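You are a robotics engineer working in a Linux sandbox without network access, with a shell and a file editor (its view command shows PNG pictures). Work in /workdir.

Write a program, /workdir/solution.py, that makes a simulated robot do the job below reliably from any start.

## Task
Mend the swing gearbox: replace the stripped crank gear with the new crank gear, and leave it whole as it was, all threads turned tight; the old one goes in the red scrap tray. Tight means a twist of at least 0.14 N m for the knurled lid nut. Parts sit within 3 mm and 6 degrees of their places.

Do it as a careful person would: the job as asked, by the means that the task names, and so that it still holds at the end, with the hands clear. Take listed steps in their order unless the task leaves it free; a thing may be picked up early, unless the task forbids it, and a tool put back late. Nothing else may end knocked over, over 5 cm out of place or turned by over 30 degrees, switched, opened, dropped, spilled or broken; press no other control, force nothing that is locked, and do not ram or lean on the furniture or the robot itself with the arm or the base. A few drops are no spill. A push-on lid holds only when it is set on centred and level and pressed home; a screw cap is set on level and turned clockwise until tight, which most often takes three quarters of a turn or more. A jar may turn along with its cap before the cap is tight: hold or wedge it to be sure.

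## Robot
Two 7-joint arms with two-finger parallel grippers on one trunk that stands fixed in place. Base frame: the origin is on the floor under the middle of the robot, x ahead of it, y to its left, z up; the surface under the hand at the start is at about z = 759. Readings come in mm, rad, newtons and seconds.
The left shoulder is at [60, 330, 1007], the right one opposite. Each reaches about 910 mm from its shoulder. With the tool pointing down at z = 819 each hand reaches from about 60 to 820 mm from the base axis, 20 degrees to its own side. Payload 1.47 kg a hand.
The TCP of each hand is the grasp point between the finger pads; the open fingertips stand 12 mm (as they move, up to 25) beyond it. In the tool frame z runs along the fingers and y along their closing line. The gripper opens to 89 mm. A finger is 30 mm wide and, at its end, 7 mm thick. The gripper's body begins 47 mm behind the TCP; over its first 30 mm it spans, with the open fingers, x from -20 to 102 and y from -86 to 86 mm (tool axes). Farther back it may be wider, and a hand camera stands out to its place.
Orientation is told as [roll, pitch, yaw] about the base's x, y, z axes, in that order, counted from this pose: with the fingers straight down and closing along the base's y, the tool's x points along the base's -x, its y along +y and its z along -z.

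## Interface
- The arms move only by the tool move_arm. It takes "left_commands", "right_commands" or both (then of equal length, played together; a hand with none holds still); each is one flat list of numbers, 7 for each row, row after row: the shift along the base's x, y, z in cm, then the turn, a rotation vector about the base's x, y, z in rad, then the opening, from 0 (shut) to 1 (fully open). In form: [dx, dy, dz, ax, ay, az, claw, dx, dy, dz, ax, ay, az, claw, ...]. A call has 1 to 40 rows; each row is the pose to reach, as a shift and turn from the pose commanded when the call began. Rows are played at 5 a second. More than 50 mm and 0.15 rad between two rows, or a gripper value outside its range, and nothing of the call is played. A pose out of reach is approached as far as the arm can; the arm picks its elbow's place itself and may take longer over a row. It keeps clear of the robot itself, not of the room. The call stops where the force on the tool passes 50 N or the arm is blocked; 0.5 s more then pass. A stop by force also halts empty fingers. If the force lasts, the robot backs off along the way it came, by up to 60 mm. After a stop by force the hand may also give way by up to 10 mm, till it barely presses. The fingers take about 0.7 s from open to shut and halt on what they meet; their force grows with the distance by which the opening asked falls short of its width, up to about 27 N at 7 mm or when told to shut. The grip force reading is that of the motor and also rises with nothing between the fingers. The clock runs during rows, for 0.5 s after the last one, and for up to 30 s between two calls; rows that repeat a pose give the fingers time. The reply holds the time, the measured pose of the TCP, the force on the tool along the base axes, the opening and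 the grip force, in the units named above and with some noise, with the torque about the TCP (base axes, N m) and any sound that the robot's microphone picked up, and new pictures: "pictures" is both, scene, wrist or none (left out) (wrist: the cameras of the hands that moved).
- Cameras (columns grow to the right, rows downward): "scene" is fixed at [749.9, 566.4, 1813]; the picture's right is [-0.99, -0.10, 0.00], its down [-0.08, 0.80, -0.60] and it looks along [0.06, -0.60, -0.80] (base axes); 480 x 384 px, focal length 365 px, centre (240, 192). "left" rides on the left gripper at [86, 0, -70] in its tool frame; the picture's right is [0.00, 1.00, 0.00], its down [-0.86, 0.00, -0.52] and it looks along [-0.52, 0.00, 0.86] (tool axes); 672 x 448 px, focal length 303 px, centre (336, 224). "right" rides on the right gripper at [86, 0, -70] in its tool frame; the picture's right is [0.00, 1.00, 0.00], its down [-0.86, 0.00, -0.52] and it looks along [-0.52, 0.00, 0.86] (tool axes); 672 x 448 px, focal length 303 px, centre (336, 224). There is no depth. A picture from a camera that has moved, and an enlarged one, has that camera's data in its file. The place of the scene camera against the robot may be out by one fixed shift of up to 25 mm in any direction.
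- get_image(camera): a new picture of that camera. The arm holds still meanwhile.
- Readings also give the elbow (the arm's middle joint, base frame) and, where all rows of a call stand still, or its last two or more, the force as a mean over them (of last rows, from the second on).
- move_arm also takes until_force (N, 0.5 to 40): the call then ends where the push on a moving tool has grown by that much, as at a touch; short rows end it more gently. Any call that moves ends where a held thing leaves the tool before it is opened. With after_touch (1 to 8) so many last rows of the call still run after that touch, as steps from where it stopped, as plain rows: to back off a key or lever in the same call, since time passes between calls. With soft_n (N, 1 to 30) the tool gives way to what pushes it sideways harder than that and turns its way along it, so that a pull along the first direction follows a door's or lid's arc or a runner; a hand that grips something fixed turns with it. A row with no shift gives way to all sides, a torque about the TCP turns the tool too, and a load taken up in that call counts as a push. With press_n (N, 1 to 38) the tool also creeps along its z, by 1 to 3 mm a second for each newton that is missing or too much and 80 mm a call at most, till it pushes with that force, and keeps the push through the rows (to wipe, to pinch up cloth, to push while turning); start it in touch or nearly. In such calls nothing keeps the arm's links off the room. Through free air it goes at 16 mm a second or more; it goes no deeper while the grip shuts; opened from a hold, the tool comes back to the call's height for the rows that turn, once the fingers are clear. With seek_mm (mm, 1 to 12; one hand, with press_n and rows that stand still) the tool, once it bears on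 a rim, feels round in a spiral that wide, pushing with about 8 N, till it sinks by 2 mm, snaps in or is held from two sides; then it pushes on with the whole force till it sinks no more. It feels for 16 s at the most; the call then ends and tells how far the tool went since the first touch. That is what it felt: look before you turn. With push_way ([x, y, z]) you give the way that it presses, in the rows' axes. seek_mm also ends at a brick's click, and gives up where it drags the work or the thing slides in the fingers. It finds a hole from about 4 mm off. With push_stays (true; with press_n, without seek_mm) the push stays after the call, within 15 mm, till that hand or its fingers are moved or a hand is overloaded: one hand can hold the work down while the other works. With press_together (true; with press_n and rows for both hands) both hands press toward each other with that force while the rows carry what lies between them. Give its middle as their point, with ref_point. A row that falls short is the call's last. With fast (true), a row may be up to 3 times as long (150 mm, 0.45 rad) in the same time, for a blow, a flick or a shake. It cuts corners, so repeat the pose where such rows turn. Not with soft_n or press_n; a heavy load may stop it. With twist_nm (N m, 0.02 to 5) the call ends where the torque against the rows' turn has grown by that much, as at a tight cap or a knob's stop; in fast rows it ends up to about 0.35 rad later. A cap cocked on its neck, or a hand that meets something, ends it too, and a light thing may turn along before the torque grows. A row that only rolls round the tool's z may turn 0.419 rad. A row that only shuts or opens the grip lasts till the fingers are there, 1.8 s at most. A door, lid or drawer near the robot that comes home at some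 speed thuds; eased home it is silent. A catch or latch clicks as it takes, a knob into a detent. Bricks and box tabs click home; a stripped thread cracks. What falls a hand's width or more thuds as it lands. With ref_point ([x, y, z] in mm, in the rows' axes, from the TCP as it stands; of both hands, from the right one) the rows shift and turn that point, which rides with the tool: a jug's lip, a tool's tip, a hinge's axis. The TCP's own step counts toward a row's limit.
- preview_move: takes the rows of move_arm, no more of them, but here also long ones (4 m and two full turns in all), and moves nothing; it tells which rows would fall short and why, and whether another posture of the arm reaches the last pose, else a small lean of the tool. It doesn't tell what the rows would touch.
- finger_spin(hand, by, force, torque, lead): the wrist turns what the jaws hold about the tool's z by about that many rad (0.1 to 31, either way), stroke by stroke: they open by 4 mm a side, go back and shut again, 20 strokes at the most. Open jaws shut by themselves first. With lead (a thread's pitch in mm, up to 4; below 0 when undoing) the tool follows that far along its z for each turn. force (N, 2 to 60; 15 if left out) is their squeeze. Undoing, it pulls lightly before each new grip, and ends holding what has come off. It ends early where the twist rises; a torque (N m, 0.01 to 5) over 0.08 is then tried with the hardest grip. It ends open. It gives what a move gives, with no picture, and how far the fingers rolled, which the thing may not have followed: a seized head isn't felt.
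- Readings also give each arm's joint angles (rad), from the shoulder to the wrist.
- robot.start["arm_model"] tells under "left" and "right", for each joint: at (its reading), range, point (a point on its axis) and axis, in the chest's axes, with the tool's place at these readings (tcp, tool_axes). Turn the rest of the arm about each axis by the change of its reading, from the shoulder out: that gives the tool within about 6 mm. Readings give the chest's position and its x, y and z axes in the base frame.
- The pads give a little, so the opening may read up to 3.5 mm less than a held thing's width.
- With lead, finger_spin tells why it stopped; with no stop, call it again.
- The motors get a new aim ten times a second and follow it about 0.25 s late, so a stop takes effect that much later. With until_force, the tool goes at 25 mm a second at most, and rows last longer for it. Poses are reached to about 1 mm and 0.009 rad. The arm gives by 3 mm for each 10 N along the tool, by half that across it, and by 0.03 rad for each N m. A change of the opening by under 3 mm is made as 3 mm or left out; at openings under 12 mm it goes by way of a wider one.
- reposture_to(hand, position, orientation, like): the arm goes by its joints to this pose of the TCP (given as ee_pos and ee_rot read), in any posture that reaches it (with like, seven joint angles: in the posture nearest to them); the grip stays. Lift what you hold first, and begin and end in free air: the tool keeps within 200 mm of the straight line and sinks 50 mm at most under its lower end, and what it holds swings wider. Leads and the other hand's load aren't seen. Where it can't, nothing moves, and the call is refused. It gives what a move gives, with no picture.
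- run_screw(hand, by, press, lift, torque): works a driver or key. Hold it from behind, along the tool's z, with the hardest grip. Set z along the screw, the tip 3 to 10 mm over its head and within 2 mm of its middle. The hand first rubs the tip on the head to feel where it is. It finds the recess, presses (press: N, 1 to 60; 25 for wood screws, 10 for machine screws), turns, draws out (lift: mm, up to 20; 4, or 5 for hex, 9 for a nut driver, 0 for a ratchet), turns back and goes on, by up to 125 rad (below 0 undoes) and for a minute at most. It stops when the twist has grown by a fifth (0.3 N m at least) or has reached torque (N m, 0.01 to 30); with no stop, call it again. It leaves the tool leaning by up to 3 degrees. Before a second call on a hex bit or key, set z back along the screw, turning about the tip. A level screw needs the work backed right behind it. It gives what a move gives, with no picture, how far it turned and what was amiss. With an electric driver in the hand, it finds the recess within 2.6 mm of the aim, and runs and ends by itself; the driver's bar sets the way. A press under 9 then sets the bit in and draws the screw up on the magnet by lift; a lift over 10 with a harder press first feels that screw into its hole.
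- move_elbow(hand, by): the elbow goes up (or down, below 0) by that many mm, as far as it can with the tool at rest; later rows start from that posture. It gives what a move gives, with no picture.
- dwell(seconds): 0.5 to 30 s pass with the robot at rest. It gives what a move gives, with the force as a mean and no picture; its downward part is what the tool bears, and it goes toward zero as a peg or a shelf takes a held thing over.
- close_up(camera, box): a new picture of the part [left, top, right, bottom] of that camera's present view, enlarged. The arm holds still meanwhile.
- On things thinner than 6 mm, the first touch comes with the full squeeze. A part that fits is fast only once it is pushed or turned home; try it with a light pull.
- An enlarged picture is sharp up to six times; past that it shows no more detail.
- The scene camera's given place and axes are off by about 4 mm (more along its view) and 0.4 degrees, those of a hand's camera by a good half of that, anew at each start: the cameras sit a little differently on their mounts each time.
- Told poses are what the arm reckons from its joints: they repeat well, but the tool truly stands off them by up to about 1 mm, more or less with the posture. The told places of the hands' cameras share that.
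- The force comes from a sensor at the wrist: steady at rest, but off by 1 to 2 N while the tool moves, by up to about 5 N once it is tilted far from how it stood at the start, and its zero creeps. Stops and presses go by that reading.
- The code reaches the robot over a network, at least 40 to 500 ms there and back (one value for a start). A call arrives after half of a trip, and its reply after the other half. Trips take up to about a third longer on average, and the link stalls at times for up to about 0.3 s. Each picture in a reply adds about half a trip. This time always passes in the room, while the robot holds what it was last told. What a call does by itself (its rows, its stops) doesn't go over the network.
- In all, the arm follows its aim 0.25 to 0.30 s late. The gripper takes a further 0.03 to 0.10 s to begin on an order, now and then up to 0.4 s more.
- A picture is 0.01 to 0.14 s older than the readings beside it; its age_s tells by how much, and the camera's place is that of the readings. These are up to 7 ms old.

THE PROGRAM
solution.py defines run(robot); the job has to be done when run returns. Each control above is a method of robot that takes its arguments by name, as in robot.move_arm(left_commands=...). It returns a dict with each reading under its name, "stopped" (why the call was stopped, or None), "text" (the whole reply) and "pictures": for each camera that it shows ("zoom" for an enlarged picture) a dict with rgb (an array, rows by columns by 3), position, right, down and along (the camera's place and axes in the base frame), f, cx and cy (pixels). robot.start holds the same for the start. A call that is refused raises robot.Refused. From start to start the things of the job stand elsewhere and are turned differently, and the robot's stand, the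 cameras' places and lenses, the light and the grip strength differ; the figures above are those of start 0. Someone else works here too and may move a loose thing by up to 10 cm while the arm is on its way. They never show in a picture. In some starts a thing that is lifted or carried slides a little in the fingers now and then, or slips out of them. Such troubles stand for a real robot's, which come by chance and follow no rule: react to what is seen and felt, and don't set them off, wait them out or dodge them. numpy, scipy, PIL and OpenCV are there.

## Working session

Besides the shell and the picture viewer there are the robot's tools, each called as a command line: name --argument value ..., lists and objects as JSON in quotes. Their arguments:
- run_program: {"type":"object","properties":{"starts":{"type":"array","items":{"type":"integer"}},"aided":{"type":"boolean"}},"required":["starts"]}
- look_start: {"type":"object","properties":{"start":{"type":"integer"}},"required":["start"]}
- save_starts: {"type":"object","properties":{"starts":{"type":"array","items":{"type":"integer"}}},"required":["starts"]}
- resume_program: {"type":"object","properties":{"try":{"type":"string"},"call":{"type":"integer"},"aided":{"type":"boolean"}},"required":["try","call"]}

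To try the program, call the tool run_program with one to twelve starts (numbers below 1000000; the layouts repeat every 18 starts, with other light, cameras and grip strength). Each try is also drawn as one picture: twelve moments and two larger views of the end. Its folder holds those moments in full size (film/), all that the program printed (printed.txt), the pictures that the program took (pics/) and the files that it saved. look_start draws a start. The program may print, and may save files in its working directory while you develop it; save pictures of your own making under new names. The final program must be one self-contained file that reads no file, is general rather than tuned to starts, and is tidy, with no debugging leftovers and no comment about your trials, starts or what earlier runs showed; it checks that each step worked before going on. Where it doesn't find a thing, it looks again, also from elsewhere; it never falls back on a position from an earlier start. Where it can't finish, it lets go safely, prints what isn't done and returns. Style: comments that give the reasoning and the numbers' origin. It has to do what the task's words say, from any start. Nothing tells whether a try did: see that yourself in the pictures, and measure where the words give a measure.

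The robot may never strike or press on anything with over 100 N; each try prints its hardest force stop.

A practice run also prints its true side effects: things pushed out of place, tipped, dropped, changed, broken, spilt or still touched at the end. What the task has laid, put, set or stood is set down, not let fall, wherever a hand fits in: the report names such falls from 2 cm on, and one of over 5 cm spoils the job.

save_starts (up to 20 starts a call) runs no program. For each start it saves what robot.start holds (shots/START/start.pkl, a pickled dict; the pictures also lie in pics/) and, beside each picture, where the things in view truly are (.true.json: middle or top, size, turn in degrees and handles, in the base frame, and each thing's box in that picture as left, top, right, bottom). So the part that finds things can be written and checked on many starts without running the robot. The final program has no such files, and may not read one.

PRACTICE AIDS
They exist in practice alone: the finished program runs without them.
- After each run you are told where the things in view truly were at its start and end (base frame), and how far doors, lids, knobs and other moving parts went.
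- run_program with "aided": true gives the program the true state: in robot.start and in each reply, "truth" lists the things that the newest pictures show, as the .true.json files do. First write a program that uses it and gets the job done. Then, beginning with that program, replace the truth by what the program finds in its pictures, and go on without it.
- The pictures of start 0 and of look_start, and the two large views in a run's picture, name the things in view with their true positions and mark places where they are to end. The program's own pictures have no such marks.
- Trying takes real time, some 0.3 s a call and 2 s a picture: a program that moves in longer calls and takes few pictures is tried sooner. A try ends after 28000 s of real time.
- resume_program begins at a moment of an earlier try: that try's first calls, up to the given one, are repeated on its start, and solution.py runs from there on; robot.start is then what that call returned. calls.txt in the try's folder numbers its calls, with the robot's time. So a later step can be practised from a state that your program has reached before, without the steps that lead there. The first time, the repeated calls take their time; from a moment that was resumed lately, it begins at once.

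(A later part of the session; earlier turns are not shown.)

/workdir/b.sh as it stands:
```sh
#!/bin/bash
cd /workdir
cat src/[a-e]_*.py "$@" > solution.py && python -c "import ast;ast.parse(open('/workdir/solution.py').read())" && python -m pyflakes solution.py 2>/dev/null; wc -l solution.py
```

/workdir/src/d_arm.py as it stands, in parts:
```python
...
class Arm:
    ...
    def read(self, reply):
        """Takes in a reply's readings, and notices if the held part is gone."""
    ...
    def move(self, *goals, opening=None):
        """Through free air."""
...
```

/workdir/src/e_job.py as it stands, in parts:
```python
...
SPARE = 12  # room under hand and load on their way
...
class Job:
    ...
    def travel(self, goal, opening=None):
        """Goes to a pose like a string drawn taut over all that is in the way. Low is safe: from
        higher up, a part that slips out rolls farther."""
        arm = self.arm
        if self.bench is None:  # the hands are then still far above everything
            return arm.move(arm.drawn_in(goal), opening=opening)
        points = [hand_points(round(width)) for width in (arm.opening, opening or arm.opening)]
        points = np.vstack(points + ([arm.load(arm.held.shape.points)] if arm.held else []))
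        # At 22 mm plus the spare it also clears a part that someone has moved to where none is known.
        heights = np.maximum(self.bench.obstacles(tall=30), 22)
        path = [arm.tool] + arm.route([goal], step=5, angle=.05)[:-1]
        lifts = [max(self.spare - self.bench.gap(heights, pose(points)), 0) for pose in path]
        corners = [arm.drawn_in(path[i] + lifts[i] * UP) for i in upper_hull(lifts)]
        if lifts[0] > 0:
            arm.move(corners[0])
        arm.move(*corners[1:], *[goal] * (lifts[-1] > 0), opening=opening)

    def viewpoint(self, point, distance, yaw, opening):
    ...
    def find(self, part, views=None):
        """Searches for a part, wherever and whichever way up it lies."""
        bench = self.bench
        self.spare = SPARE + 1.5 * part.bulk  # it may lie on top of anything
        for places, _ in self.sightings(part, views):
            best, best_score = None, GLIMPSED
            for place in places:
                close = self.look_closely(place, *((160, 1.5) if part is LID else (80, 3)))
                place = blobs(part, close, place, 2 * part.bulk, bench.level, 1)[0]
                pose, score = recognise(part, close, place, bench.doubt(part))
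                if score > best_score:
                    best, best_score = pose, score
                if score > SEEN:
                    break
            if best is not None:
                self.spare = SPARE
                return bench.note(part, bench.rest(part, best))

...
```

```bash
cd /workdir && sed -n 420,630p src/e_job.py; cat src/c_bench.py
```

```text
            if 'come off' not in arm.stopped:
                arm.set_jaws(opening)
                raise Setback('the nut has not come off its thread')
            pose = pose + UP * (arm.tool.p[2] - tool.p[2])
        arm.set_jaws(0)
        if abs(arm.opening - width) > 4:
            arm.set_jaws(opening)
            arm.move(arm.tool * Pose(-30 * UP))
            raise Setback(f'the fingers did not close on the {part.name}')
        load = arm.tool.inverse() * pose
        arm.held, arm.load = part, load + Y * (grip.inverse().p - load.p)  # the fingers centre it
        arm.release = opening
        rise = self.frame.p[2] + part.pin + 6 - pose.p[2] if pinned else 10
        # The knob takes 5 N to pull off; three times that means that the part is caught.
        if arm.feel(arm.tool + UP * rise, force=16) > 4:
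            self.let_go(part, None)
            raise Setback(f'the {part.name} is caught')

    def let_go(self, part, pose):
        """Opens and backs away. pose is where the part stays, or None if that has to be seen."""
        arm = self.arm
        arm.held = None
        arm.set_jaws(arm.release)
        if pose is not None:
            self.bench.where[part] = pose
        arm.move(arm.tool * Pose(-APPROACH * UP))

    def set_down(self, pose):
        """Lowers the held part until it is felt to rest, and only then lets go."""
        arm, part = self.arm, self.arm.held
        tool = pose * arm.load.inverse()
        self.travel(tool + 25 * UP)
        if arm.feel(tool + -10 * UP) > 10 + 12:  # more than it could have slid in the fingers
            self.bench.block(pose.p)
            raise Setback(f'something is in the way under the {part.name}')
        # From under 10 degrees even the slim knob and nut fall onto their feet.
        self.let_go(part, self.bench.rest(part, Pose(pose.p, turn(swing(pose.axis, UP)) @ pose.R))
                    if pose.tilt < .17 else None)

    def set_aside(self):
        """Sets the held part down on a free place of the bench."""
        arm, part = self.arm, self.arm.held
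        grip = arm.load.inverse()
        ups, _ = best_rests(part, grip[None], arm.release)
        pose = self.resting_place(arm, part, grip, arm.release, ups[0], arm.tool)
        if pose is None:
            raise Stuck(f'there is no room to set the {part.name} down')
        self.set_down(pose)

    def shift(self, part):
        """Takes a part that has fallen over or is out of the main arm's plain reach, in whatever
        grip and hand will do, and sets it down as upright and handy as that grip allows."""
        for arm, grip, opening, width, up in self.slanted_ways(part)[:60]:
            tool = self.bench.where[part] * grip
            pose = self.resting_place(arm, part, grip, opening, up, tool)
            if pose is None:
                continue
            self.use(arm)
            goals = [tool * Pose(-APPROACH * UP), tool, tool + 60 * UP, pose * grip + 60 * UP, pose * grip]
            if arm.can_follow(goals):
                self.take(part, grip, opening, width)
                return self.set_down(pose)
        del self.bench.where[part]
        raise Setback(f'there is no way to take hold of the {part.name}')

    def make_ready(self, part, on_bench=False):
        """Sees to it that the part stands where the main arm can take it; returns that grip."""
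        for _ in range(4):  # one shift turns a part by about 90 degrees
            grip = self.plain_way(part)
            if grip is not None and not (on_bench and self.locate(part).p[2] > self.bench.level + 2):
                return grip
            self.shift(part)
        raise Setback(f'the {part.name} will not stand up')

    def pick_up(self, part):
        grip = self.make_ready(part)
        self.use(self.main)
        self.take(part, grip, part.opening, part.width)

    def insert(self, part, home):
        """Slips the held part onto its pin, down to its seat or to where it has to be driven."""
        arm = self.arm
        axes = home.R @ hand_axes(self.spin)
        seat = home.p[2]
        tip = seat + part.pin - part.seat[2]

        def tool_at(height):
            return Pose([*home.p[:2], height] - axes @ arm.load.p, axes)

        def foot():
            return (arm.tool * arm.load).p[2]

        def check_grip():
            """A part slides in the fingers along its own axis, if at all."""
            pose = self.inspect(part, arm.tool * arm.load, [0, 0, 8], [.4, .4, 3, .03, .03, 0])
            if pose is None or pose.tilt > .09:
                raise Setback(f'the {part.name} does not sit straight in the fingers')
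            arm.load = arm.tool.inverse() * pose

        self.travel(tool_at(max(tip, self.frame.p[2] + PINS[-1][2]) + 14))
        check_grip()
        arm.feel(tool_at(tip + 4))
        arm.align(tool_at(foot()))
        # A gear on the teeth of the other is 6 mm too high. The nut's thread begins 3.5 mm over its
        # seat and the knob's snap 2 mm, and on the tips of their pins they are at least 9 mm high.
        enough = seat + (6 if part in (NUT, KNOB) else 3)
        arm.feel(tool_at(seat - 3))
        if foot() > enough:
            arm.press(6, seek_mm=3)
            arm.feel(arm.tool + UP * (seat - 3 - foot()))
        if foot() > enough:
            check_grip()
        if foot() > enough:
            arm.feel(arm.tool + UP * (tip + 6 - foot()), force=16)
            raise Setback(f'the {part.name} does not go down on its pin')

    def tighten(self):
        """Returns whether the nut ran down its four turns of thread and then took the torque."""
        arm = self.arm
        arm.held = None  # the jaws let go of it between the strokes
        rolled = arm.spin(by=30, lead=.8, force=25, torque=TIGHT)
        slipped_at = re.search(r'at about ([\d.]+) N m', arm.stopped)  # weak pads give up earlier
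        torque = float(slipped_at[1]) if slipped_at else TIGHT * ('rose to the torque' in arm.stopped)
        return rolled > 15 and torque > .18

    def push_knob(self):
        """Returns whether the knob snapped home. Push fits take up to 30 N."""
        for force in (15, 20, 30):
            if not self.arm.snapped:
                self.arm.press(force, seek_mm=3)
        return self.arm.snapped

    # The steps

    def take_off(self, part):
        if self.on_pin(part, self.locate(part)):
            self.pick_up(part)
            self.set_aside()
        self.make_ready(part, on_bench=True)

    def scrap(self):
        arm, bench = self.main, self.bench
        if TRAY not in bench.where:
            self.find_tray()
        self.pick_up(OLD_GEAR)
        yaw = yaw_and_lean(arm.tool)[0]
        self.travel(self.viewpoint(bench.where[TRAY].p, 140, yaw, arm.opening))
        if not self.fit_tray([arm.view(*arm.snapshot())], bench.where[TRAY].p):
            raise Setback('the tray is not where it was')
        # To reach a far tray the hand leans, and the gear comes down on its rim first.
        for lean in (0, .2, -.2, .4, -.4, .6, -.6):
            grip = arm.load.inverse()
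            up = turn(grip.R[:, 1], lean) @ UP
            pose = self.resting_place(arm, OLD_GEAR, grip, OLD_GEAR.opening, up, arm.tool, TRAY_FLOOR)
            if pose is not None:
                break
        else:
            raise Setback('the tray is out of reach')
        self.set_down(pose)
        place = self.locate(OLD_GEAR)(OLD_GEAR.shape.middle)
        self.travel(self.viewpoint(place, 130, yaw_and_lean(self.arm.tool)[0], OPEN), OPEN)
        if self.inspect(OLD_GEAR, bench.where[OLD_GEAR], [8, 8, 0], [2, 2, 0, 0, 0, 0]) is None:
            self.find(OLD_GEAR)
        if not self.fit_tray([self.arm.view(*self.arm.snapshot())], bench.where[TRAY].p):
            self.find_tray()
        offset = bench.where[TRAY].local(bench.where[OLD_GEAR](OLD_GEAR.shape.middle))
        if (np.abs(offset) > [42, 32, 28]).any():
            raise Setback('the stripped gear does not lie in the tray')

    def put_on(self, part):
        arm = self.main
        home = self.home.get(OLD_GEAR if part is NEW_GEAR else part) or self.frame * Pose(part.seat)
        self.pick_up(part)
        arm.snapped = False
        self.insert(part, home)
        fast = self.tighten() if part is NUT else self.push_knob() if part is KNOB else True
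        self.let_go(part, home)
        self.travel(home * plain_grip(part, self.spin) + APPROACH * UP, part.opening)
        pose = self.inspect(part, home, [0, 0, 8], [.5, .5, 3, .04, .04, .03])
        if pose is None or length(pose.p - home.p) > 3.5 or pose.tilt > .07:
            del self.bench.where[part]
            raise Setback(f'the {part.name} does not sit right')
        if not fast:
            raise Setback(f'the {part.name} is not fast')

    def finish(self):
        """Leaves the hands empty and clear, whatever has happened."""
        for step in (self.set_aside, lambda: self.withdraw(self.arm)):
            try:
                if self.arm and (self.arm.held or step != self.set_aside):
                    step()
            except (Setback, Stuck, self.robot.Refused) as trouble:
                print(f'While clearing away: {trouble}')


def run(robot):
    job = Job(robot)
    steps = job.steps()
    try:
        while steps:
            job.persist(*steps[0])
            steps.pop(0)
        print('The gearbox is mended.')
    except (Stuck, robot.Refused) as trouble:
        print(f'Giving up: {trouble}. Not done: ' + '; '.join(task for task, _ in steps) + '.')
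    job.finish()
# ---------------------------------------------------------------------------------------------
# What stands where
# ---------------------------------------------------------------------------------------------

class Bench:
    """The bench as heights on a grid in the gearbox frame, with the poses of the loose things."""

    CELL, HALF = 2, 450

    def __init__(self, frame, views):
        self.frame, self.level, self.where = frame, frame.p[2], {}
        across = np.arange(-self.HALF, self.HALF + 1, self.CELL)
        x, y = np.meshgrid(across, across, indexing='ij')
        self.cells = frame(np.dstack([x, y, 0 * x]).reshape(-1, 3)).reshape(x.shape + (3,))
        self.housing = np.zeros(x.shape, np.float32)
        for x0, x1, y0, y1, top in HOUSING:
            self.housing[(x >= x0) & (x <= x1) & (y >= y0) & (y <= y1)] = top
        for x0, y0, top in PINS:
            self.housing[np.hypot(x - x0, y - y0) <= 2.6] = top
        self.known = self.within(self.housing > 0, 25)  # 25 mm for its shadow
        self.beside = self.within(self.housing > 0, 70) & ~self.known
        self.learn(views)

    def distance(self, mask):
        """For each cell, how far the nearest cell of the mask is."""
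        return self.CELL * cv2.distanceTransform(np.uint8(~mask), cv2.DIST_L2, 5)

    def within(self, mask, radius):
        return self.distance(mask) <= radius

    def learn(self, views):
        """Notes where these views show bare bench top, and what that leaves unexplained."""
        for view in views:
            # The room's floor can have the bench's colour, but a sharp step lies between them:
            # so the bench is what is pale, smooth and in one piece with the gearbox's surroundings.
            logs = np.log(view.sample(np.float32(view.rgb), self.cells) + 6) - view.white
            tone = logs.mean(2)
            smooth = ndimage.gaussian_gradient_magnitude(tone, 1.5) < .012
            pale = (tone > -.5) & (np.ptp(ndimage.gaussian_filter(logs, (1, 1, 0)), axis=2) < .15)
            patches = ndimage.label(ndimage.binary_opening(smooth & pale, iterations=3))[0]
            counts = np.bincount(patches[self.beside], minlength=patches.max() + 1)
            counts[0] = 0
            self.known |= self.within((counts > 300)[patches], 4) & view.sees(self.cells, 3)
        # Stains and specks under 24 mm are no obstacles, and pale patches elsewhere are no bench.
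        patches = ndimage.label(~self.within(~self.within(self.known, 12), 12))[0]
        self.top = patches == patches[self.index(self.frame.p)]
        # Between the robot and the bench is only air. Anything else that isn't known counts as
        # an obstacle, and where it is over 110 mm across, as a tall one (or the bench's end).
        bearing = np.int32(np.degrees(np.arctan2(self.cells[..., 1], self.cells[..., 0])))
        ranges, front = length(self.cells[..., :2]), np.full(361, np.inf)
        np.minimum.at(front, bearing[self.top], ranges[self.top])
        self.clutter = ~self.top & (ranges > ndimage.maximum_filter1d(front, 5, mode='wrap')[bearing] + 30)
        self.tall = self.within(self.distance(~self.clutter) > 55, 60)

    def index(self, points):
        cells = np.rint((self.frame.local(points)[..., :2] + self.HALF) / self.CELL).astype(int)
        cells = np.clip(cells, 0, len(self.housing) - 1)
        return cells[..., 0], cells[..., 1]

    def footprint(self, thing, pose):
        points, heights = pose(thing.shape.points), np.zeros_like(self.housing)
        np.maximum.at(heights, self.index(points), points[:, 2] - self.level)
        return ndimage.grey_closing(heights, 3)

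    def note(self, thing, pose):
        """Notes where a thing was seen, which also accounts for the bench that it hides."""
        self.where[thing] = pose
        if np.abs(pose(thing.shape.middle)[2] - self.level) < 20:
            self.known |= self.within(self.footprint(thing, pose) > 0, 8)
            self.learn([])

    def block(self, point):
        """Notes that something unseen stands at this place."""
        self.known &= length(self.cells - point) > 30
        self.learn([])

    def solids(self, without=None):
        return np.max([self.housing] + [self.footprint(thing, pose)
                                        for thing, pose in self.where.items() if thing is not without], 0)

    def obstacles(self, without=None, margin=4, tall=500):
        """Heights to keep above, widened by margin. Small unknown things count as 30 mm high."""
        heights = np.maximum(self.solids(without), np.where(self.tall, tall, 30 * self.clutter))
        size = 2 * (margin // self.CELL) + 1
        return cv2.dilate(np.float32(heights), cv2.getStructuringElement(cv2.MORPH_ELLIPSE, (size, size)))

    def gap(self, heights, points):
        """By how much the lowest of these points clears the heights."""
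        return (points[..., 2] - self.level - heights[self.index(points)]).min(-1)

    def supports(self, part):
        """The broad surfaces on which a part could lie; a pose off by 2 mm still meets them."""
        return ndimage.grey_erosion(self.solids(part), 3)

    def doubt(self, part):
        """A function that rates how unlikely it is for the part to lie in a pose."""
        supports = self.supports(part)

        def rate(pose):
            if part is LID and length(self.frame.local(pose(part.shape.middle)) - 48 * UP) < 9:
                return 2.  # that is the open box itself, which has the lid's size and colour
            return np.clip(.03 * (abs(self.gap(supports, pose(part.shape.points))) - 3), 0, .3)
        return rate

    def rest(self, part, pose):
        """A seen pose made tidy: level if it nearly is, and lying on what is under it."""
        shape = part.shape
        level = pose.tilt < 2.5 / shape.radius
        if isinstance(shape, Shell):
            axes = turn(UP, pose.heading) if level else pose.R
        else:  # a round part's y is taken level, as the best line to close the fingers along
            axes = self.frame.R if level else \
                turn(UP, np.arctan2(pose.axis[1], pose.axis[0])) @ turn(Y, pose.tilt)
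        pose = pose.about(shape.middle, axes)
        gap = self.gap(self.supports(part), pose(shape.points))
        return pose + UP * (-gap if abs(gap) < 4.5 else 0)

    def room(self, floor, without):
        """For each cell of the bench top (floor 0) or the tray's floor, the free room round it."""
        return self.distance(~self.top | (np.abs(self.solids(without) - floor) > 2))
```

```bash
cd /workdir && cat src/a_geometry.py
```

```text
"""Mend the swing gearbox: replace its stripped crank gear.

The order is that of the leaflet on the bench: knob, nut, lid, worm wheel and stripped gear come
off, the stripped gear goes into the red tray, then new gear, wheel, lid, nut and knob go on.

One arm does the work. Its hand camera finds each part by fitting the part's outline to the edges
and colours in the pictures. A part is looked at again on the way to every grip, watched while it
is carried and checked once it is fitted. One that was moved or has fallen is searched for, stood
upright within reach (by either arm) and then taken as usual.

Lengths are in mm, angles in rad, forces in N.
"""
import functools
import re

import cv2
import numpy as np
from scipy import ndimage
from scipy.spatial.transform import Rotation


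class Setback(Exception):
    """A step did not work, but can be tried again after a new look."""


class Stuck(Exception):
    """The job cannot go on."""


# ---------------------------------------------------------------------------------------------
# Geometry
# ---------------------------------------------------------------------------------------------

PI = np.pi
X, Y, UP = np.eye(3)
DOWN = np.diag([-1., 1., -1.])  # the tool's axes at zero roll, pitch and yaw


def length(v):
    return np.linalg.norm(v, axis=-1)


def unit(v):
    return v / np.maximum(length(v), 1e-9)[..., None]


def wrap(angle):
    return (angle + PI) % (2 * PI) - PI


def turn(axis, angle=1.):
    """Matrices of turns by angle about axis; without an angle, axis is a rotation vector."""
    vectors = np.asarray(axis, float) * np.asarray(angle, float)[..., None]
    return Rotation.from_rotvec(vectors.reshape(-1, 3)).as_matrix().reshape(vectors.shape + (3,))


def swing(a, b):
    """Rotation vector of the shortest turn from direction a to direction b."""
    return unit(np.cross(a, b)) * np.arccos(np.clip((a * b).sum(-1), -1, 1))[..., None]


def grid(*axes):
    return np.stack(np.meshgrid(*axes, indexing='ij'), -1).reshape(-1, len(axes))


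def around(count):
    return np.arange(count) * 2 * PI / count


def peaks(points, scores, apart, count):
    """Indices of the best scoring points that lie at least this far apart."""
    scores, found = np.array(scores, float), []
    while len(found) < count and np.isfinite(scores).any():
        found.append(np.argmax(scores))
        scores[length(points - points[found[-1]]) < apart] = -np.inf
    return found


def upper_hull(values):
    """Indices of the corners of a string drawn taut over evenly spaced values."""
    corners = [0]
    while corners[-1] < len(values) - 1:
        rises = np.array(values[corners[-1] + 1:]) - values[corners[-1]]
        slopes = rises / np.arange(1, len(rises) + 1)
        corners.append(corners[-1] + 1 + np.flatnonzero(slopes > slopes.max() - .01)[-1])
    return corners


class Pose:
    """A place p and axes R (as columns), or an array of such poses."""

    def __init__(self, p, R=np.eye(3)):
        p = np.asarray(p, float)
        shape = np.broadcast_shapes(p.shape[:-1], R.shape[:-2])
        self.p, self.R = np.broadcast_to(p, shape + (3,)), np.broadcast_to(R, shape + (3, 3))

    def __call__(self, points):
        """Carries a point, or a list of points, from this frame to the outer one."""
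        points = np.asarray(points, float)
        if points.ndim == 1:
            return self.p + self.R @ points
        return self.p[..., None, :] + points @ self.R.swapaxes(-1, -2)

    def local(self, points):
        return (points - self.p) @ self.R

    def __mul__(self, other):
        return Pose(self.p + (self.R @ other.p[..., None])[..., 0], self.R @ other.R)

    def __add__(self, shift):
        return Pose(self.p + shift, self.R)

    def __getitem__(self, index):
        return Pose(self.p[index], self.R[index])

    def inverse(self):
        R = self.R.swapaxes(-1, -2)
        return Pose(-(R @ self.p[..., None])[..., 0], R)

    def about(self, point, R):
        """This pose given the axes R, while its own point stays where it is."""
        return Pose(self(point) - R @ point, R)

    @property
    def axis(self):
        return self.R[..., 2]

    @property
    def tilt(self):
        return np.arccos(np.clip(self.R[..., 2, 2], -1, 1))

    @property
    def upright(self):
        return self.tilt < .001

    @property
    def heading(self):
        return np.arctan2(self.R[..., 1, 0], self.R[..., 0, 0])


def circle(radius, z, step, centre=(0, 0)):
    """Points along a level circle, and its direction at each."""
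    angles = around(max(10, int(2 * PI * radius / step)))
    x, y = np.cos(angles), np.sin(angles)
    points = np.stack([centre[0] + radius * x, centre[1] + radius * y, z + 0 * x], 1)
    return points, np.stack([-y, x, 0 * x], 1)


def line(a, b, step):
    """Points along a line, and its direction at each."""
    a, b = np.array(a, float), np.array(b, float)
    count = max(1, int(length(b - a) / step))
    share = (np.arange(count)[:, None] + .5) / count
    return a + share * (b - a), np.tile(unit(b - a), (count, 1))


def skin(low, high, step):
    """Points all over the faces of a block, its corners among them."""
    points = grid(*(np.linspace(a, b, int(np.ceil((b - a) / step)) + 1)
                    for a, b in zip(low, high)))
    return points[((points == low) | (points == high)).any(1)]


class Round:
    """A turned part: its profile (radius, height) from the foot up, the rims that show as edges
    from any side, and the radii at which it has teeth."""

    step = 1.2
    grain = 2.6  # pitch of a search for it: its outline still catches an edge half that far off

    def __init__(self, profile, rims, teeth=()):
        self.profile = np.array([(0, 0), *profile, (0, profile[-1][1])], float)
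        self.rims, self.teeth = rims, teeth
        self.radius, self.height = self.profile.max(0)
        self.middle = UP * self.height / 2
        rings = [a + share * (b - a) for a, b in zip(self.profile, self.profile[1:])
                 for share in np.arange(0, 1, 2.5 / length(b - a))]
        self.points = np.vstack([circle(r, z, 2.5)[0] for r, z in rings])
        # Turned over about its widest part, it looks much the same from above.
        waist = self.profile[self.profile[:, 0] > self.radius - 1, 1].mean()
        self.twins = [Pose(UP * 2 * waist, turn(Y, PI))]

    def covers(self, points):
        radii, heights = self.profile.T
        limit = np.interp(points[..., 2], heights + 1e-4 * np.arange(len(heights)), radii)
        return length(points[..., :2]) < limit - .15

    blocks = covers

    def curves(self, eye):
        """The rims and the silhouette as seen from eye: points, directions, toothed or not."""
        found = [(*circle(r, z, self.step * (1 if r > 4 else .6)), r) for r, z in self.rims]
        distance, bearing = max(length(eye[:2]), 1e-6), np.arctan2(eye[1], eye[0])
        below = PI
        for (r0, z0), (r1, z1) in zip(self.profile, self.profile[1:]):
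            # This band of the surface faces the eye within `half` to each side of its bearing.
            offset = r0 * (z1 - z0) + (r1 - r0) * (eye[2] - z0)
            half = np.arccos(np.clip(offset / max(distance * (z1 - z0), 1e-6), -1, 1))
            if 0 < half < PI:
                for angle in (bearing - half, bearing + half):
                    out = turn(UP, angle) @ X
                    found.append((*line(r0 * out + z0 * UP, r1 * out + z1 * UP, self.step), r0))
            if r0 > 0 and (r0, z0) not in self.rims:
                points, ways = circle(r0, z0, self.step)
                aside = np.arccos(np.clip(points[:, :2] @ eye[:2] / r0 / distance, -1, 1))
                brink = (aside < half) != (aside < below)
                found.append((points[brink], ways[brink], r0))
            below = half
        return [(points, ways, r in self.teeth) for points, ways, r in found]


class Shell:
    """A thin-walled box, open at its top (a tray) or at its foot (a lid)."""

    step = 3.
    grain = 7.

    def __init__(self, size, wall, open_top, holes=()):
        self.size, self.wall, self.open_top, self.holes = np.array(size, float), wall, open_top, holes
        self.radius, self.height = length(self.size[:2]) / 2, size[2]
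        self.middle = UP * self.height / 2
        half = self.size / 2
        points = np.vstack([skin(self.middle - half + inset, self.middle + half - inset, 3)
                            for inset in (0, wall - .01)])
        self.points = points[~self.hollow(points)]
        # Turned over or end for end, only its holes tell the difference.
        self.twins = [Pose([0, 0, 0]).about(self.middle, turn(axis, PI)) for axis in (X, Y, UP)]

    def hollow(self, points):
        depth = points[..., 2] if self.open_top else self.height - points[..., 2]
        within = (np.abs(points[..., :2]) < self.size[:2] / 2 - self.wall).all(-1)
        return within & (depth > self.wall)

    def covers(self, points):
        return (np.abs(points - self.middle) < self.size / 2 - .15).all(-1)

    def blocks(self, points):
        return self.covers(points) & ~self.hollow(points)

    def curves(self, eye):
        """Its twelve edges, and its holes, sampled densely to give them weight."""
        corners = np.array([[1, 1, 0], [-1, 1, 0], [-1, -1, 0], [1, -1, 0]]) * self.size / 2
        rise = self.height * UP
        found = [line(a, b, self.step) for p, q in zip(corners, np.roll(corners, 1, 0))
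                 for a, b in ((p, q), (p + rise, q + rise), (p, p + rise))]
        face = self.height - (self.wall + .4 if eye[2] < self.height else 0)
        found += [circle(r, face, .7, (x, y)) for x, y, r in self.holes]
        return [(points, ways, False) for points, ways in found]


# ---------------------------------------------------------------------------------------------
# The things of the job
#
# Sizes and places within the gearbox were measured on it with the hand camera. The gearbox frame
# has its origin on the bench under the middle of the lid, x from the nut toward the motor, z up.
# A part's own frame has its origin in the middle of its foot.
# ---------------------------------------------------------------------------------------------

class Thing:
    """Something to find. Its colour names an entry of COLOURS, its bulk is a rough radius."""

    def __init__(self, name, colour, bulk, shape):
        self.name, self.colour, self.bulk, self.shape = name, colour, bulk, shape


class Part(Thing):
    """A part of the gearbox.

    seat: where its foot sits in the gearbox. pin: the height of its foot where it meets its pin.
    grip: for the plain grip from above, the TCP's height over the foot, the opening that fits
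    into the gearbox beforehand, and the width held.
    holds: where else the pads can bear: a point, the closing line and the width.
    """

    def __init__(self, name, colour, bulk, shape, seat, pin, grip, holds):
        super().__init__(name, colour, bulk, shape)
        self.seat, self.pin, self.holds = np.array(seat, float), pin, holds
        self.grip_height, self.opening, self.width = grip


def crank_gear(name, colour, radius):
    shape = Round([(radius, 0), (radius, 5.8), (6.8, 5.8), (6.8, 26)],
                  [(radius, 0), (radius, 5.8), (6.8, 5.8), (6.8, 26), (2.9, 26), (2.9, 0)],
                  teeth=[radius])
    return Part(name, colour, 15, shape, seat=(-6, -2, 40), pin=61, grip=(38, 28, 13),
                holds=[((0, 0, 19), Y, 13), ((0, 0, 2.9), Y, 40.5)])


KNOB = Part('knob', 'black', 10,
            Round([(7, 0), (7, 12), (11, 15), (11, 25.4), (9.9, 27), (3, 28)], [(7, 0), (2.7, 0)]),
            seat=(21, -2, 74), pin=87, grip=(35, 40, 22), holds=[((0, 0, 20.5), Y, 22)])
NUT = Part('lid nut', 'brass', 10,
           Round([(6, 0), (6, 7.5), (11, 7.5), (10.75, 20)],
                 [(6, 0), (11, 7.5), (10.75, 20), (2.95, 20), (2.95, 0)]),
           seat=(-37, 0, 72), pin=81, grip=(32, 36, 21.3), holds=[((0, 0, 13.8), Y, 21.3)])
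LID = Part('lid', 'grey', 32,
           Shell((96, 56, 16), 2.4, False, holes=[(-37, 0, 3.2), (21, -2, 3.2)]),
           seat=(0, 0, 56), pin=75, grip=(26, 72, 56),
           holds=[((x, 0, 8), Y, 56) for x in (0, -36, 36)]
           + [((x, y, 8), UP, 16) for x, y in ((0, -24), (0, 24), (-44, 0), (44, 0))])
WHEEL = Part('worm wheel', 'blue', 13,
             Round([(7, 0), (7, 8), (16.5, 8), (16.5, 13.6), (6.7, 13.6), (6.7, 26)],
                   [(7, 0), (16.5, 8), (16.5, 13.6), (6.7, 13.6), (6.7, 26), (2.9, 26), (2.9, 0)],
                   teeth=[7, 16.5]),
             seat=(21, -2, 40), pin=87, grip=(42.5, 28, 13),
             holds=[((0, 0, 21), Y, 13), ((0, 0, 10.8), Y, 34)])
OLD_GEAR = crank_gear('stripped crank gear', 'brown', 19.9)
NEW_GEAR = crank_gear('new crank gear', 'white', 19.5)
TRAY = Thing('scrap tray', 'red', 55, Shell((110, 90, 25), 4, True))
TRAY_FLOOR = 4

# What stays of the gearbox, as blocks (x from, x to, y from, y to, top); later ones win.
HOUSING = [(-62, 130, -40, 63, 8),  # base plate
           *((x, x + 9, y, y + 9, 12) for x in (-58, 117) for y in (-36, 50)),  # its bolts
           (-48, 48, -28, 28, 56), (-45, 45, -25, 25, 40),  # walls and floor of the box
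           (8, 45, 13, 22, 55),  # worm
           (48, 62, -2, 36, 68), (62, 130, -22, 56, 95), (130, 150, 12, 22, 56)]  # motor
PINS = [(-37, 0, 81), (-6, -2, 61), (21, -2, 87)]  # stud, crank pin and long shaft, 5 mm thick

# Mean and spread of each colour as (log brightness, log red/green, log blue/green). They are
# taken relative to the bench top, which cancels a camera's gain and colour cast.
COLOURS = {'bench': ((-.05, 0, 0), (.25, .012, .018)),
           'black': ((-1.2, -.02, .05), (.35, .05, .06)),
           'brass': ((-.35, .17, -.6), (.45, .07, .18)),
           'grey': ((-.3, -.033, .085), (.45, .02, .025)),
           'blue': ((-.7, -.32, .5), (.45, .13, .15)),
           'brown': ((-.7, .24, -.34), (.35, .05, .08)),
           'white': ((0, -.017, .04), (.22, .012, .015)),
           'green': ((-.8, -.24, -.02), (.4, .07, .04)),
           'red': ((-.75, .75, .04), (.45, .2, .09))}


# ---------------------------------------------------------------------------------------------
# The hand, in the tool frame
# ---------------------------------------------------------------------------------------------

OPEN = 88.7


def fingertip(opening):
    """How far the fingertips stand beyond the TCP; they move on arcs (measured by touch)."""
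    return np.interp(opening, [0, 12, 30, 40, 56, 66, 89], [24.3, 25.3, 25.1, 24.1, 22, 19.8, 12.3])


def finger_blocks(opening):
    """Opposite corners of the blocks of the finger on the +y side, as the hand camera sees it."""
    inner, tip = opening / 2, fingertip(opening)
    return np.array([[[-14, inner, tip - 50], [14, inner + 9, tip]],
                     [[-10, inner, tip - 50], [10, inner + 12.5, tip - 18]],
                     [[-15, inner, tip - 58], [15, inner + 20, tip - 39]],
                     [[-15, inner, -60], [15, inner + 42, tip - 52]]])


@functools.lru_cache(None)
def hand_points(opening):
    """Points all over the fingers, the gripper's body, the camera and the wrist."""
    finger = [skin(*block, step) for block, step in zip(finger_blocks(opening), (5, 10, 15, 20))]
    body = [skin((-20, -50, -77), (20, 50, -47), 20), skin((20, -25, -100), (102, 25, -47), 20),
            skin((-48, -55, -290), (48, 55, -77), 40)]
    return np.vstack(finger + [points * [1, -1, 1] for points in finger] + body)


class OpenJaws:
    """The edges of the fully open fingers that their camera sees."""

    radius, height, middle = 55, 0, np.zeros(3)
    edges = [((13, 53.65, 11.2), (13, 53.65, -3.8), 1), ((13, 53, 12.16), (13, 48.6, 12.16), .4),
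             ((9, 44.4, 9.48), (-10, 44.4, 9.48), 2), ((-13.93, 44.4, 8), (-13.93, 44.4, -22), 2),
             ((10, 56.96, -7), (10, 56.96, -26), 2)]

    def blocks(self, points):
        return np.zeros(points.shape[:-1], bool)

    def curves(self, eye):
        return [(points * side, ways * side, False) for side in ([1, 1, 1], [1, -1, 1])
                for points, ways in (line(*edge) for edge in self.edges)]


def hand_axes(yaw, lean=np.zeros(3)):
    """The tool's axes when it is turned by yaw and then leant by a level rotation vector."""
    return turn(lean) @ turn(UP, yaw) @ DOWN


def yaw_and_lean(tool):
    lean = swing(-UP, tool.axis)
    return Pose(tool.p, turn(-lean) @ tool.R @ DOWN).heading, lean
```

```bash
cd /workdir && cat src/b_vision.py; cat dev/hook.py dev/drophook.py
```

```text
# ---------------------------------------------------------------------------------------------
# Seeing
# ---------------------------------------------------------------------------------------------

def bench_colour(rgb):
    """The log colour of the bench top: the commonest hue among a wide picture's bright pixels."""
    logs = np.log(cv2.blur(rgb, (5, 5))[::4, ::4].reshape(-1, 3) + 6.)
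    logs = logs[logs.mean(1) >= np.percentile(logs.mean(1), 60)]
    hues = logs[:, [0, 2]] - logs[:, 1:2]
    near = np.ones(len(hues), bool)
    for radius in (.08, .04, .03, .02):
        nearer = np.abs(hues - np.median(hues[near], 0)).max(1) < radius
        near = nearer if nearer.any() else near
    return np.median(logs[near], 0)


class View:
    """A picture with its camera. A hand's picture also knows where the fingers are in it."""

    def __init__(self, picture, white, tool=None, opening=None, shift=np.zeros(3)):
        self.rgb, self.white, self.tool, self.opening = picture['rgb'], white, tool, opening
        self.eye = np.array(picture['position'], float) + (0 if tool is None else tool.R @ shift)
        self.axes = np.array([picture['right'], picture['down'], picture['along']], float)
        self.focal, self.centre = picture['f'], np.array([picture['cx'], picture['cy']]) - .5
        self.edge_maps = {}

    def project(self, points):
        seen = (points - self.eye) @ self.axes.T
        return self.centre + self.focal * seen[..., :2] / np.maximum(seen[..., 2:], 1)

    def scale(self, point):
        """Pixels to a millimetre at this point."""
        return self.focal / length(point - self.eye)

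    def sample(self, image, points):
        """Values of an image where these points show; zero outside of it."""
        pixels = self.project(points).astype(np.float32).reshape(-1, 1, 2)
        chunks = np.array_split(pixels, len(pixels) // 32000 + 1)  # remap's limit is 2 ** 15
        values = [cv2.remap(image, chunk.reshape(1, -1, 2), None, cv2.INTER_LINEAR)[0]
                  for chunk in chunks]
        return np.concatenate(values).reshape(points.shape[:-1] + image.shape[2:])

    def sees(self, points, margin):
        """Which points are in the picture, and by this margin clear of the fingers."""
        pixels = self.project(points)
        seen = (pixels > 2).all(-1) & (pixels < np.array(self.rgb.shape[1::-1]) - 3).all(-1)
        if self.tool is not None:
            local = self.tool.local(points)
            # Each point is tested against the finger on its own side, mirrored to +y.
            mirror = np.where([False, True, False] & (local < 0), -1, 1)
            eye = self.tool.local(self.eye) * mirror
            rays = local * mirror - eye + 1e-6
            for low, high in finger_blocks(self.opening):
                a, b = (low - margin - eye) / rays, (high + margin - eye) / rays
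                seen &= np.minimum(a, b).max(-1) > np.minimum(np.maximum(a, b).min(-1), 1)
        return seen

    def edges(self, blur):
        """The direction of the edges (as a vector at twice its angle) at a blur in pixels.

        Contrast is divided out down to the grain of the picture, so that the faint outline of the
        white gear on the pale bench counts as much as that of the black knob."""
        level = max(0, round(2 * np.log2(blur)))
        if level not in self.edge_maps:
            blur = 2 ** (level / 2)
            opponents = np.float32([[.33, 1.4, -.8], [.34, -1.4, -.8], [.33, 0, 1.6]])
            logs = cv2.GaussianBlur(np.log(self.rgb + np.float32(12)) @ opponents, (0, 0), blur)
            dx, dy = (cv2.Sobel(logs, -1, *order) * (blur / 8) for order in ((1, 0), (0, 1)))
            xx, yy, xy = (dx * dx).sum(2), (dy * dy).sum(2), (dx * dy).sum(2)
            energy = (xx + yy + cv2.GaussianBlur(xx + yy, (0, 0), 2.5 * blur)) / 2 + .015 ** 2
            self.edge_maps[level] = np.dstack([xx - yy, 2 * xy]) / energy[..., None]
        return self.edge_maps[level]

    def colours(self):
        """For each of COLOURS, the chance at each pixel that it is that colour."""
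        smooth = cv2.GaussianBlur(np.float32(self.rgb), (0, 0), max(1, self.focal / 500))
        logs = np.log(smooth + 6) - np.float32(self.white)
        tones = np.dstack([logs.mean(2), logs[..., 0] - logs[..., 1], logs[..., 2] - logs[..., 1]])
        likeness = {}
        for name, (mean, spread) in COLOURS.items():
            distance = (((tones - np.float32(mean)) / np.float32(spread)) ** 2).sum(2)
            # Long tails allow for gloss and shade.
            likeness[name] = (1 + distance / 8) ** -5.5 / np.float32(np.prod(spread))
        total = sum(likeness.values()) + 8  # the constant stands for all other colours
        return {name: value / total for name, value in likeness.items()}


class Outline:
    """The edges of a shape that a view should show, if the shape stands about at this pose."""

    def __init__(self, shape, pose, view):
        eye = pose.local(view.eye)
        curves = shape.curves(eye)
        points, ways = (np.vstack([curve[i] for curve in curves]) for i in (0, 1))
        toothed = np.concatenate([np.full(len(curve[0]), curve[2]) for curve in curves])
        steps = np.geomspace(.6, 2 * shape.radius + shape.height, 24)[:, None]
        seen = ~shape.blocks(points[:, None] + unit(eye - points)[:, None] * steps).any(1)
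        seen &= view.sees(pose(points), .3)
        self.points, self.toothed, self.view = points[seen], toothed[seen], view
        along = view.project(pose(self.points + .1 * ways[seen])) - view.project(pose(self.points))
        angles = 2 * np.arctan2(along[:, 1], along[:, 0])
        self.normals = -np.stack([np.cos(angles), np.sin(angles)], 1)
        self.scale = view.scale(pose(shape.middle))

    def response(self, poses, blur):
        """For each pose, the summed strength of edges that run the right way (blur in mm)."""
        total = np.zeros(len(poses.p))
        # Teeth make a smooth edge only at a blur of about their own size.
        for which, width in ((~self.toothed, blur), (self.toothed, max(blur, .8))):
            if which.any():
                edges = self.view.edges(width * self.scale)
                found = self.view.sample(edges, poses(self.points[which]))
                total += (found * self.normals[which]).sum((1, 2))
        return total


def edge_score(outlines, poses, blur):
    """About 1 where the whole outline lies on edges; a few points alone can't score that."""
    count = sum(len(outline.points) for outline in outlines)
    return sum(outline.response(poses, blur) for outline in outlines) / max(count, 40)


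def colour_score(thing, pose, views, shifts):
    """How much more of the thing's colour lies within its silhouette than round it (-1 to 1)."""
    shape, total = thing.shape, 0
    size = np.hypot(shape.radius, shape.height / 2)
    across = np.linspace(-1.2 * size, 1.2 * size, 17)
    for view in views:
        sight = unit(pose.local(view.eye) - shape.middle)
        side = unit(np.cross(sight, [.6, .8, .01]))
        screen = shape.middle + grid(across, across) @ np.array([side, np.cross(sight, side)])
        within = shape.covers(screen[:, None] + np.linspace(-size, size, 21)[:, None] * sight).any(1)
        border = ndimage.binary_dilation(within.reshape(17, 17), np.ones((3, 3))).ravel() & ~within
        seen = view.sees(pose(screen), 0)
        within, border = within & seen, border & seen
        weights = within / max(within.sum(), 5) - border / max(border.sum(), 5)
        if weights.any():
            points = (pose + shifts)(screen[weights != 0])
            total = total + view.sample(view.colours[thing.colour], points) @ weights[weights != 0]
    return total / len(views)


def refine(shape, pose, views, spread, blurs):
    """Moves a pose onto the edges, from coarse blur to fine, by the cross-entropy method.

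    spread tells how far it is likely to be off: along the base's axes, then about its own."""
    spread = np.array(spread, float)
    free = spread > 0
    travel = (spread * np.repeat([1, .7 * shape.radius + 5], 3))[free]

    def moved(samples):
        change = np.zeros(samples.shape[:-1] + (6,))
        change[..., free] = samples * spread[free]
        return pose.about(shape.middle, pose.R @ turn(change[..., 3:])) + change[..., :3]

    random = np.random.default_rng(0)
    weights = np.log(21 / np.arange(1, 21))
    weights /= weights.sum()
    mean, scatter = np.zeros(free.sum()), 0
    for blur in blurs:
        outlines = [Outline(shape, moved(mean), view) for view in views]
        scatter = scatter + np.diag(np.minimum(1.5 * blur / travel, 1) ** 2)
        for _ in range(5):
            samples = random.multivariate_normal(mean, scatter, 200)
            # Going one spread away from the guess has to gain about 1 % of a perfect score.
            merit = 60 * edge_score(outlines, moved(samples), blur) - (samples ** 2).sum(1) / 2
            best = samples[np.argsort(-merit)[:len(weights)]]
            scatter, mean = ((best - mean).T * weights) @ (best - mean), weights @ best
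    return moved(mean)


def judge(thing, pose, views):
    """Edge and colour score together: near 2 for a thing in full view, near 0 for bare bench."""
    outlines = [Outline(thing.shape, pose, view) for view in views]
    edges = edge_score(outlines, pose[None], .25)
    return float((edges + colour_score(thing, pose, views, np.zeros((1, 3))))[0])


def fit(thing, views, guesses, reach, spread, keep=1):
    """Tries each guessed pose at all shifts within reach, and refines the best few that differ."""
    shape, grain = thing.shape, thing.shape.grain
    shifts = grain * grid(*(np.arange(-(far // grain), far // grain + 1) for far in reach))
    poses, scores = [], []
    for guess in guesses:
        outlines = [Outline(shape, guess, view) for view in views]
        score = edge_score(outlines, guess + shifts, .65 * grain)
        score += colour_score(thing, guess, views, shifts)
        poses.append(guess + shifts[np.argmax(score)])
        scores.append(score.max())
    # Poses differ by their axis and, for a box, by the line of its long side.
    traits = [np.append(pose.axis, np.outer(pose.R[:, 0], pose.R[:, 0]) * isinstance(shape, Shell))
              for pose in poses]
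    blurs = np.geomspace(.6 * grain, .2, 4)
    return [refine(shape, poses[i], views, spread, blurs)
            for i in peaks(np.array(traits), scores, .45, keep)]


def recognise(thing, views, middle, doubt):
    """The pose of a thing that lies any way up about at this point, and its score.

    doubt tells what to take off the score of a pose in which the thing could hardly lie."""
    shape, boxy = thing.shape, isinstance(thing.shape, Shell)
    count = 70 if boxy else 200  # directions spread evenly by the golden angle, 24 or 14 deg apart
    ups = turn(UP, 2.39996 * np.arange(count)) @ turn(Y, np.arccos(np.linspace(1, -1, count)))
    if boxy:  # its twins cover the other half of the directions, and of the turns about them
        ups = (ups[:count // 2, None] @ turn(UP, around(24)[:12])).reshape(-1, 3, 3)
    guesses = [Pose(middle - up @ shape.middle, up) for up in ups]

    def merit(pose):
        return judge(thing, pose, views) - doubt(pose)

    reach, spread = [3.01 * shape.grain] * 3, [1.5 * shape.grain] * 3 + [.3, .3, .3 * boxy]
    best = max(fit(thing, views, guesses, reach, spread, keep=8), key=merit)
    twins = [fit(thing, views, [best * twin], reach, spread)[0] for twin in shape.twins]
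    best = max([best] + twins, key=merit)
    return best, merit(best)


def blobs(thing, views, centre, reach, floor, count, bias=lambda points: 0):
    """Likely places of a thing's middle: spots of its colour and size on which the views agree.
    Such a spot scores 0.3 to 0.6, and bias adds what else is known about the places."""
    across = np.arange(-reach, reach + 1, thing.bulk / 4)
    heights = np.arange(8, 105, min(thing.bulk / 2, 8))  # it may lie on top of the gearbox
    points = grid(centre[0] + across, centre[1] + across, floor + heights)
    total = witnesses = 0
    for view in views:
        chance, size = view.colours[thing.colour], thing.bulk * view.scale(centre)
        spot, surround = (cv2.GaussianBlur(chance, (0, 0), k * size) for k in (.5, 1.6))
        seen = view.sees(points, 3)
        total, witnesses = total + view.sample(spot - surround, points) * seen, witnesses + seen
    # One view alone is worth less and leaves the height open: then the lowest place is taken.
    scores = total / np.maximum(witnesses, 1.33) - .0005 * (points[:, 2] - floor) + bias(points)
    return [points[i] for i in peaks(points * [1, 1, .3], scores, 2 * thing.bulk, count)]


def find_gearbox(views, centre, reach, floors, pitch):
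    """The rough pose of the whole gearbox from its pattern of colours, and a score up to 1."""
    along = np.arange(-50, 121, 24)
    pattern = [('green', 3, np.vstack([grid(along, [-33, 55], [8]), grid([-55], [-20, 10, 40], [8])])),
               ('bench', 1, np.vstack([grid(along, [-58, 81], [0]), grid([-80], [-20, 10, 40], [0])])),
               ('grey', 1, grid([-14, 0, 40], [-16, 16], [72])),
               ('brass', 1.5, grid([-37], [0], [84, 90])), ('black', 1, grid([21], [-2], [92, 100]))]
    chances = [{colour: cv2.GaussianBlur(view.colours[colour], (0, 0), pitch / 2 * view.scale(centre))
                for colour, _, _ in pattern} for view in views]
    across = np.arange(-reach, reach + 1, pitch)
    places = grid(centre[0] + across, centre[1] + across, floors)
    # Only places with some green near them are worth the whole pattern.
    green = sum(view.sample(cv2.GaussianBlur(chance['green'], (0, 0), 40 * view.scale(centre)), places)
                for view, chance in zip(views, chances))
    places = places[np.argsort(-green)[:2500]]
    found = []
    for yaw in around(int(400 / pitch)):
        poses = Pose(places, turn(UP, yaw))
        score = sum(weight * view.sample(chance[colour], poses(points)).mean(1)
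                    for view, chance in zip(views, chances) for colour, weight, points in pattern)
        found.append((poses[np.argmax(score)], score.max() / 7.5 / len(views)))
    return max(found, key=lambda pair: pair[1])


def camera_shift(pictures, tool):
    """How far a hand camera sits from its told place (tool frame), judged by the open fingers.

    The brightest value of each pixel over several pictures leaves the black fingers on a light
    ground. tool is the pose at the first picture."""
    view = View(dict(pictures[0], rgb=np.max([picture['rgb'] for picture in pictures], 0)), None)
    jaws, across = OpenJaws(), np.arange(-6, 6.1, .75)
    shifts = grid(across, across, np.arange(-16, 16.1, 1.6)) @ view.axes
    scores = edge_score([Outline(jaws, tool, view)], tool + shifts, 1)
    fits = [refine(jaws, tool + shifts[i], [view], [2, 2, 2, 0, 0, 0], (.6, .35))
            for i in peaks(shifts, scores, 3, 3)]
    best = max(fits, key=lambda pose: edge_score([Outline(jaws, pose, view)], pose[None], .35)[0])
    return -tool.local(best.p)




# ======================= DEV HOOK =======================
import pickle as _pickle, time as _time, traceback as _tb
np.set_printoptions(suppress=True,precision=2,linewidth=220)
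_DEPTH=[0]; _PICS=[]; _TR={}; _CALLS=[0]; _CLOCK=[0]; _STAT=[]
_NAMES={'knob':'swing knob','lid nut':'knurled lid nut','lid':'gearbox lid','worm wheel':'worm wheel','stripped crank gear':'stripped crank gear','new crank gear':'new crank gear','scrap tray':'red scrap tray'}
def _log(*a):
    with open('log.txt','a') as f: print(' '*_DEPTH[0]+' '.join(map(str,a)),file=f)
def _fmt(x):
    if isinstance(x,Thing): return x.name
    if isinstance(x,Arm): return x.side
    if isinstance(x,Pose):
        if x.p.ndim>1: return 'poses'
        if x.R[2,2]<-.3:
            y,l=yaw_and_lean(x); return f'<{x.p.round(1)} yaw {np.degrees(y):.0f} lean {np.degrees(length(l)):.0f}>'
        return f'<{x.p.round(1)} hd {np.degrees(x.heading):.0f} tilt {np.degrees(x.tilt):.1f}>'
    if isinstance(x,View): return 'v'
    if isinstance(x,(list,tuple)): return '['+','.join(_fmt(y) for y in x[:6])+']'
    if isinstance(x,(float,np.floating)): return f'{x:.2f}'
    if callable(x): return 'f'
    return str(x)[:60]
class _Proxy:
    def __init__(s,r): s._r=r; s.start=r.start; s.Refused=r.Refused; _TR.update({o['name']:o for o in r.start.get('truth') or []})
    def __getattr__(s,n):
        f=getattr(s._r,n)
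        def g(**k):
            r=f(**k); _CALLS[0]+=1; _CLOCK[0]=r.get('clock',_CLOCK[0])
            _TR.update({o['name']:o for o in r.get('truth') or []})
            side=k.get('hand') or ('left' if 'left_commands' in k else 'right' if 'right_commands' in k else None)
            for c,p in (r.get('pictures') or {}).items():
                q=dict(p); q['png']=cv2.imencode('.jpg',q.pop('rgb')[:,:,::-1],[1,95])[1]
                a=[a for a in _JOB[0].arms if a.side==k.get('camera')]
                _PICS.append(dict(tag=str(_CALLS[0]),pic=q,tool=a and (a[0].tool.p,a[0].tool.R),width=a and a[0].opening,truth=r.get('truth'),side=k.get('camera')))
                _log(f'#{_CALLS[0]} pic {len(_PICS)-1}')
            if side and n!='preview_move':
                extra=[x[:170] for x in r['text'].split('\n') if x and not x.startswith(('left_','right_','chest','clock','left joints','right joints'))]
                o={a:b for a,b in k.items() if 'commands' not in a and a!='hand'}
                rows=len(k.get(side+'_commands',[]))//7
                _log(f'#{_CALLS[0]} t{r["clock"]} {side[0]} {rows}r',_fmt(Pose(r[side+'_ee_pos'],Rotation.from_euler('xyz',r[side+'_ee_rot']).as_matrix()@DOWN)),'F',np.array(r[side+'_ft_force']),'w',r[side+'_width'],'j',np.array(r[side+'_joint angles'][4:]),o or '',extra or '')
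            elif n=='preview_move': _log(f'#{_CALLS[0]} preview',r['text'][:150].replace('\n',' '))
            return r
        return g
_JOB=[None]
def _wrap(cls,n):
    f=getattr(cls,n)
    def g(s,*a,**k):
        _log('>',n,*map(_fmt,a),k or ''); _DEPTH[0]+=1; t=_time.process_time()
        try: r=f(s,*a,**k)
        except Exception as e:
            _DEPTH[0]-=1; _log('!',n,repr(e)); raise
        _DEPTH[0]-=1
        t=_time.process_time()-t
        if r is not None or t>3: _log('<',n,_fmt(r),f'{t:.1f}s',_err(a[0],r) if n=='inspect' and r is not None else '')
        return r
    setattr(cls,n,g)
def _err(part,pose):
    o=_TR.get(_NAMES[part.name])
    return '' if o is None else f'ERR {pose(part.shape.middle)-np.array(o["centre"])}'
for _n in 'survey first_sight measure_gearbox touch_bench find_tray fit_tray find inspect plain_way resting_place take let_go set_down set_aside shift insert tighten push_knob take_off scrap put_on withdraw'.split():
    if hasattr(Job,_n): _wrap(Job,_n)
_judge=judge
def judge(thing,pose,views):
    s=_judge(thing,pose,views)
    import sys
    who=sys._getframe(1).f_code.co_name
    if who!='merit': _log('judge',who,thing.name,f'{s:.2f}',_fmt(pose),_err(thing,pose))
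    return s
_recognise=recognise
def recognise(thing,views,middle,doubt):
    p,s=_recognise(thing,views,middle,doubt); _log('recognise',thing.name,middle,f'{s:.2f}',_fmt(p),_err(thing,p)); return p,s
_init=Job.__init__
def _i(s,robot): _JOB[0]=s; _init(s,robot)
Job.__init__=_i
_run=run
def run(robot):
    try: _run(_Proxy(robot))
    except Exception:
        _log(_tb.format_exc()); print(_tb.format_exc()[-600:])
    finally:
        j=_JOB[0]
        _pickle.dump(_PICS,open('pics.pkl','wb'))
        _pickle.dump(dict(cal={a.side:(a.white,a.shift) for a in j.arms},frame=j.frame and (j.frame.p,j.frame.R)),open('state.pkl','wb'))
        print('calls',_CALLS[0],'clock',_CLOCK[0],'cpu',round(_time.process_time()))

# ---- forced drops (dev only) ----
_DROP=dict(p=.3,n=3,parts=None)
_rng=[None]
_move=Arm.move
def _dmove(s,*goals,opening=None):
    if _rng[0] is None: _rng[0]=np.random.default_rng(int(s.robot.start['pictures']['scene']['rgb'].sum())+_SEED)
    r=_rng[0]
    if s.held and _DROP['n']>0 and length((goals[-1].p-s.tool.p)[:2])>30 and (not _DROP['parts'] or s.held.name in _DROP['parts']) and r.random()<_DROP['p']:
        _DROP['n']-=1
        poses=s.route(goals,step=25)[:40]; k=r.integers(0,len(poses)-1)
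        if _DROP.get('high'): k=min(max(0,int(np.argmax([p.p[2] for p in poses]))+r.integers(-3,2)),len(poses)-1)
        poses=poses[:k+3]
        rows=np.array(s.commands(poses)[s.side+'_commands']).reshape(-1,7); rows[k:,6]=min(1,(s.opening+12)/OPEN)
        name=s.held.name; s.held=None
        s.read(s.robot.move_arm(**{s.side+'_commands':rows.ravel().tolist()})); s.claw=0; s.play([s.tool]*4)
        _log('FORCED DROP',name,_JOB[0].frame.local(poses[k].p)); print('drop',name,_JOB[0].frame.local(poses[k].p).round())
        raise Setback('dropped')
    return _move(s,*goals,opening=opening)
Arm.move=_dmove
_SEED=0
```

```bash
cd /workdir && python - <<'E'
s=open('src/e_job.py').read()
s=s.replace("""        arm.move(*corners[1:], *[goal] * (lifts[-1] > 0), opening=opening)
""","""        arm.move(*corners[1:], *([goal] if lifts[-1] > 0 else []), opening=opening)
""")
s=s.replace("""        bench = self.bench
        self.spare = SPARE + 1.5 * part.bulk  # it may lie on top of anything
""","""        bench = self.bench
        self.spare = SPARE + 1.5 * part.bulk  # until it is found, it may lie on top of anything
""")
open('src/e_job.py','w').write(s)
E
./b.sh dev/hook.py
```

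```text
1669 solution.py
```

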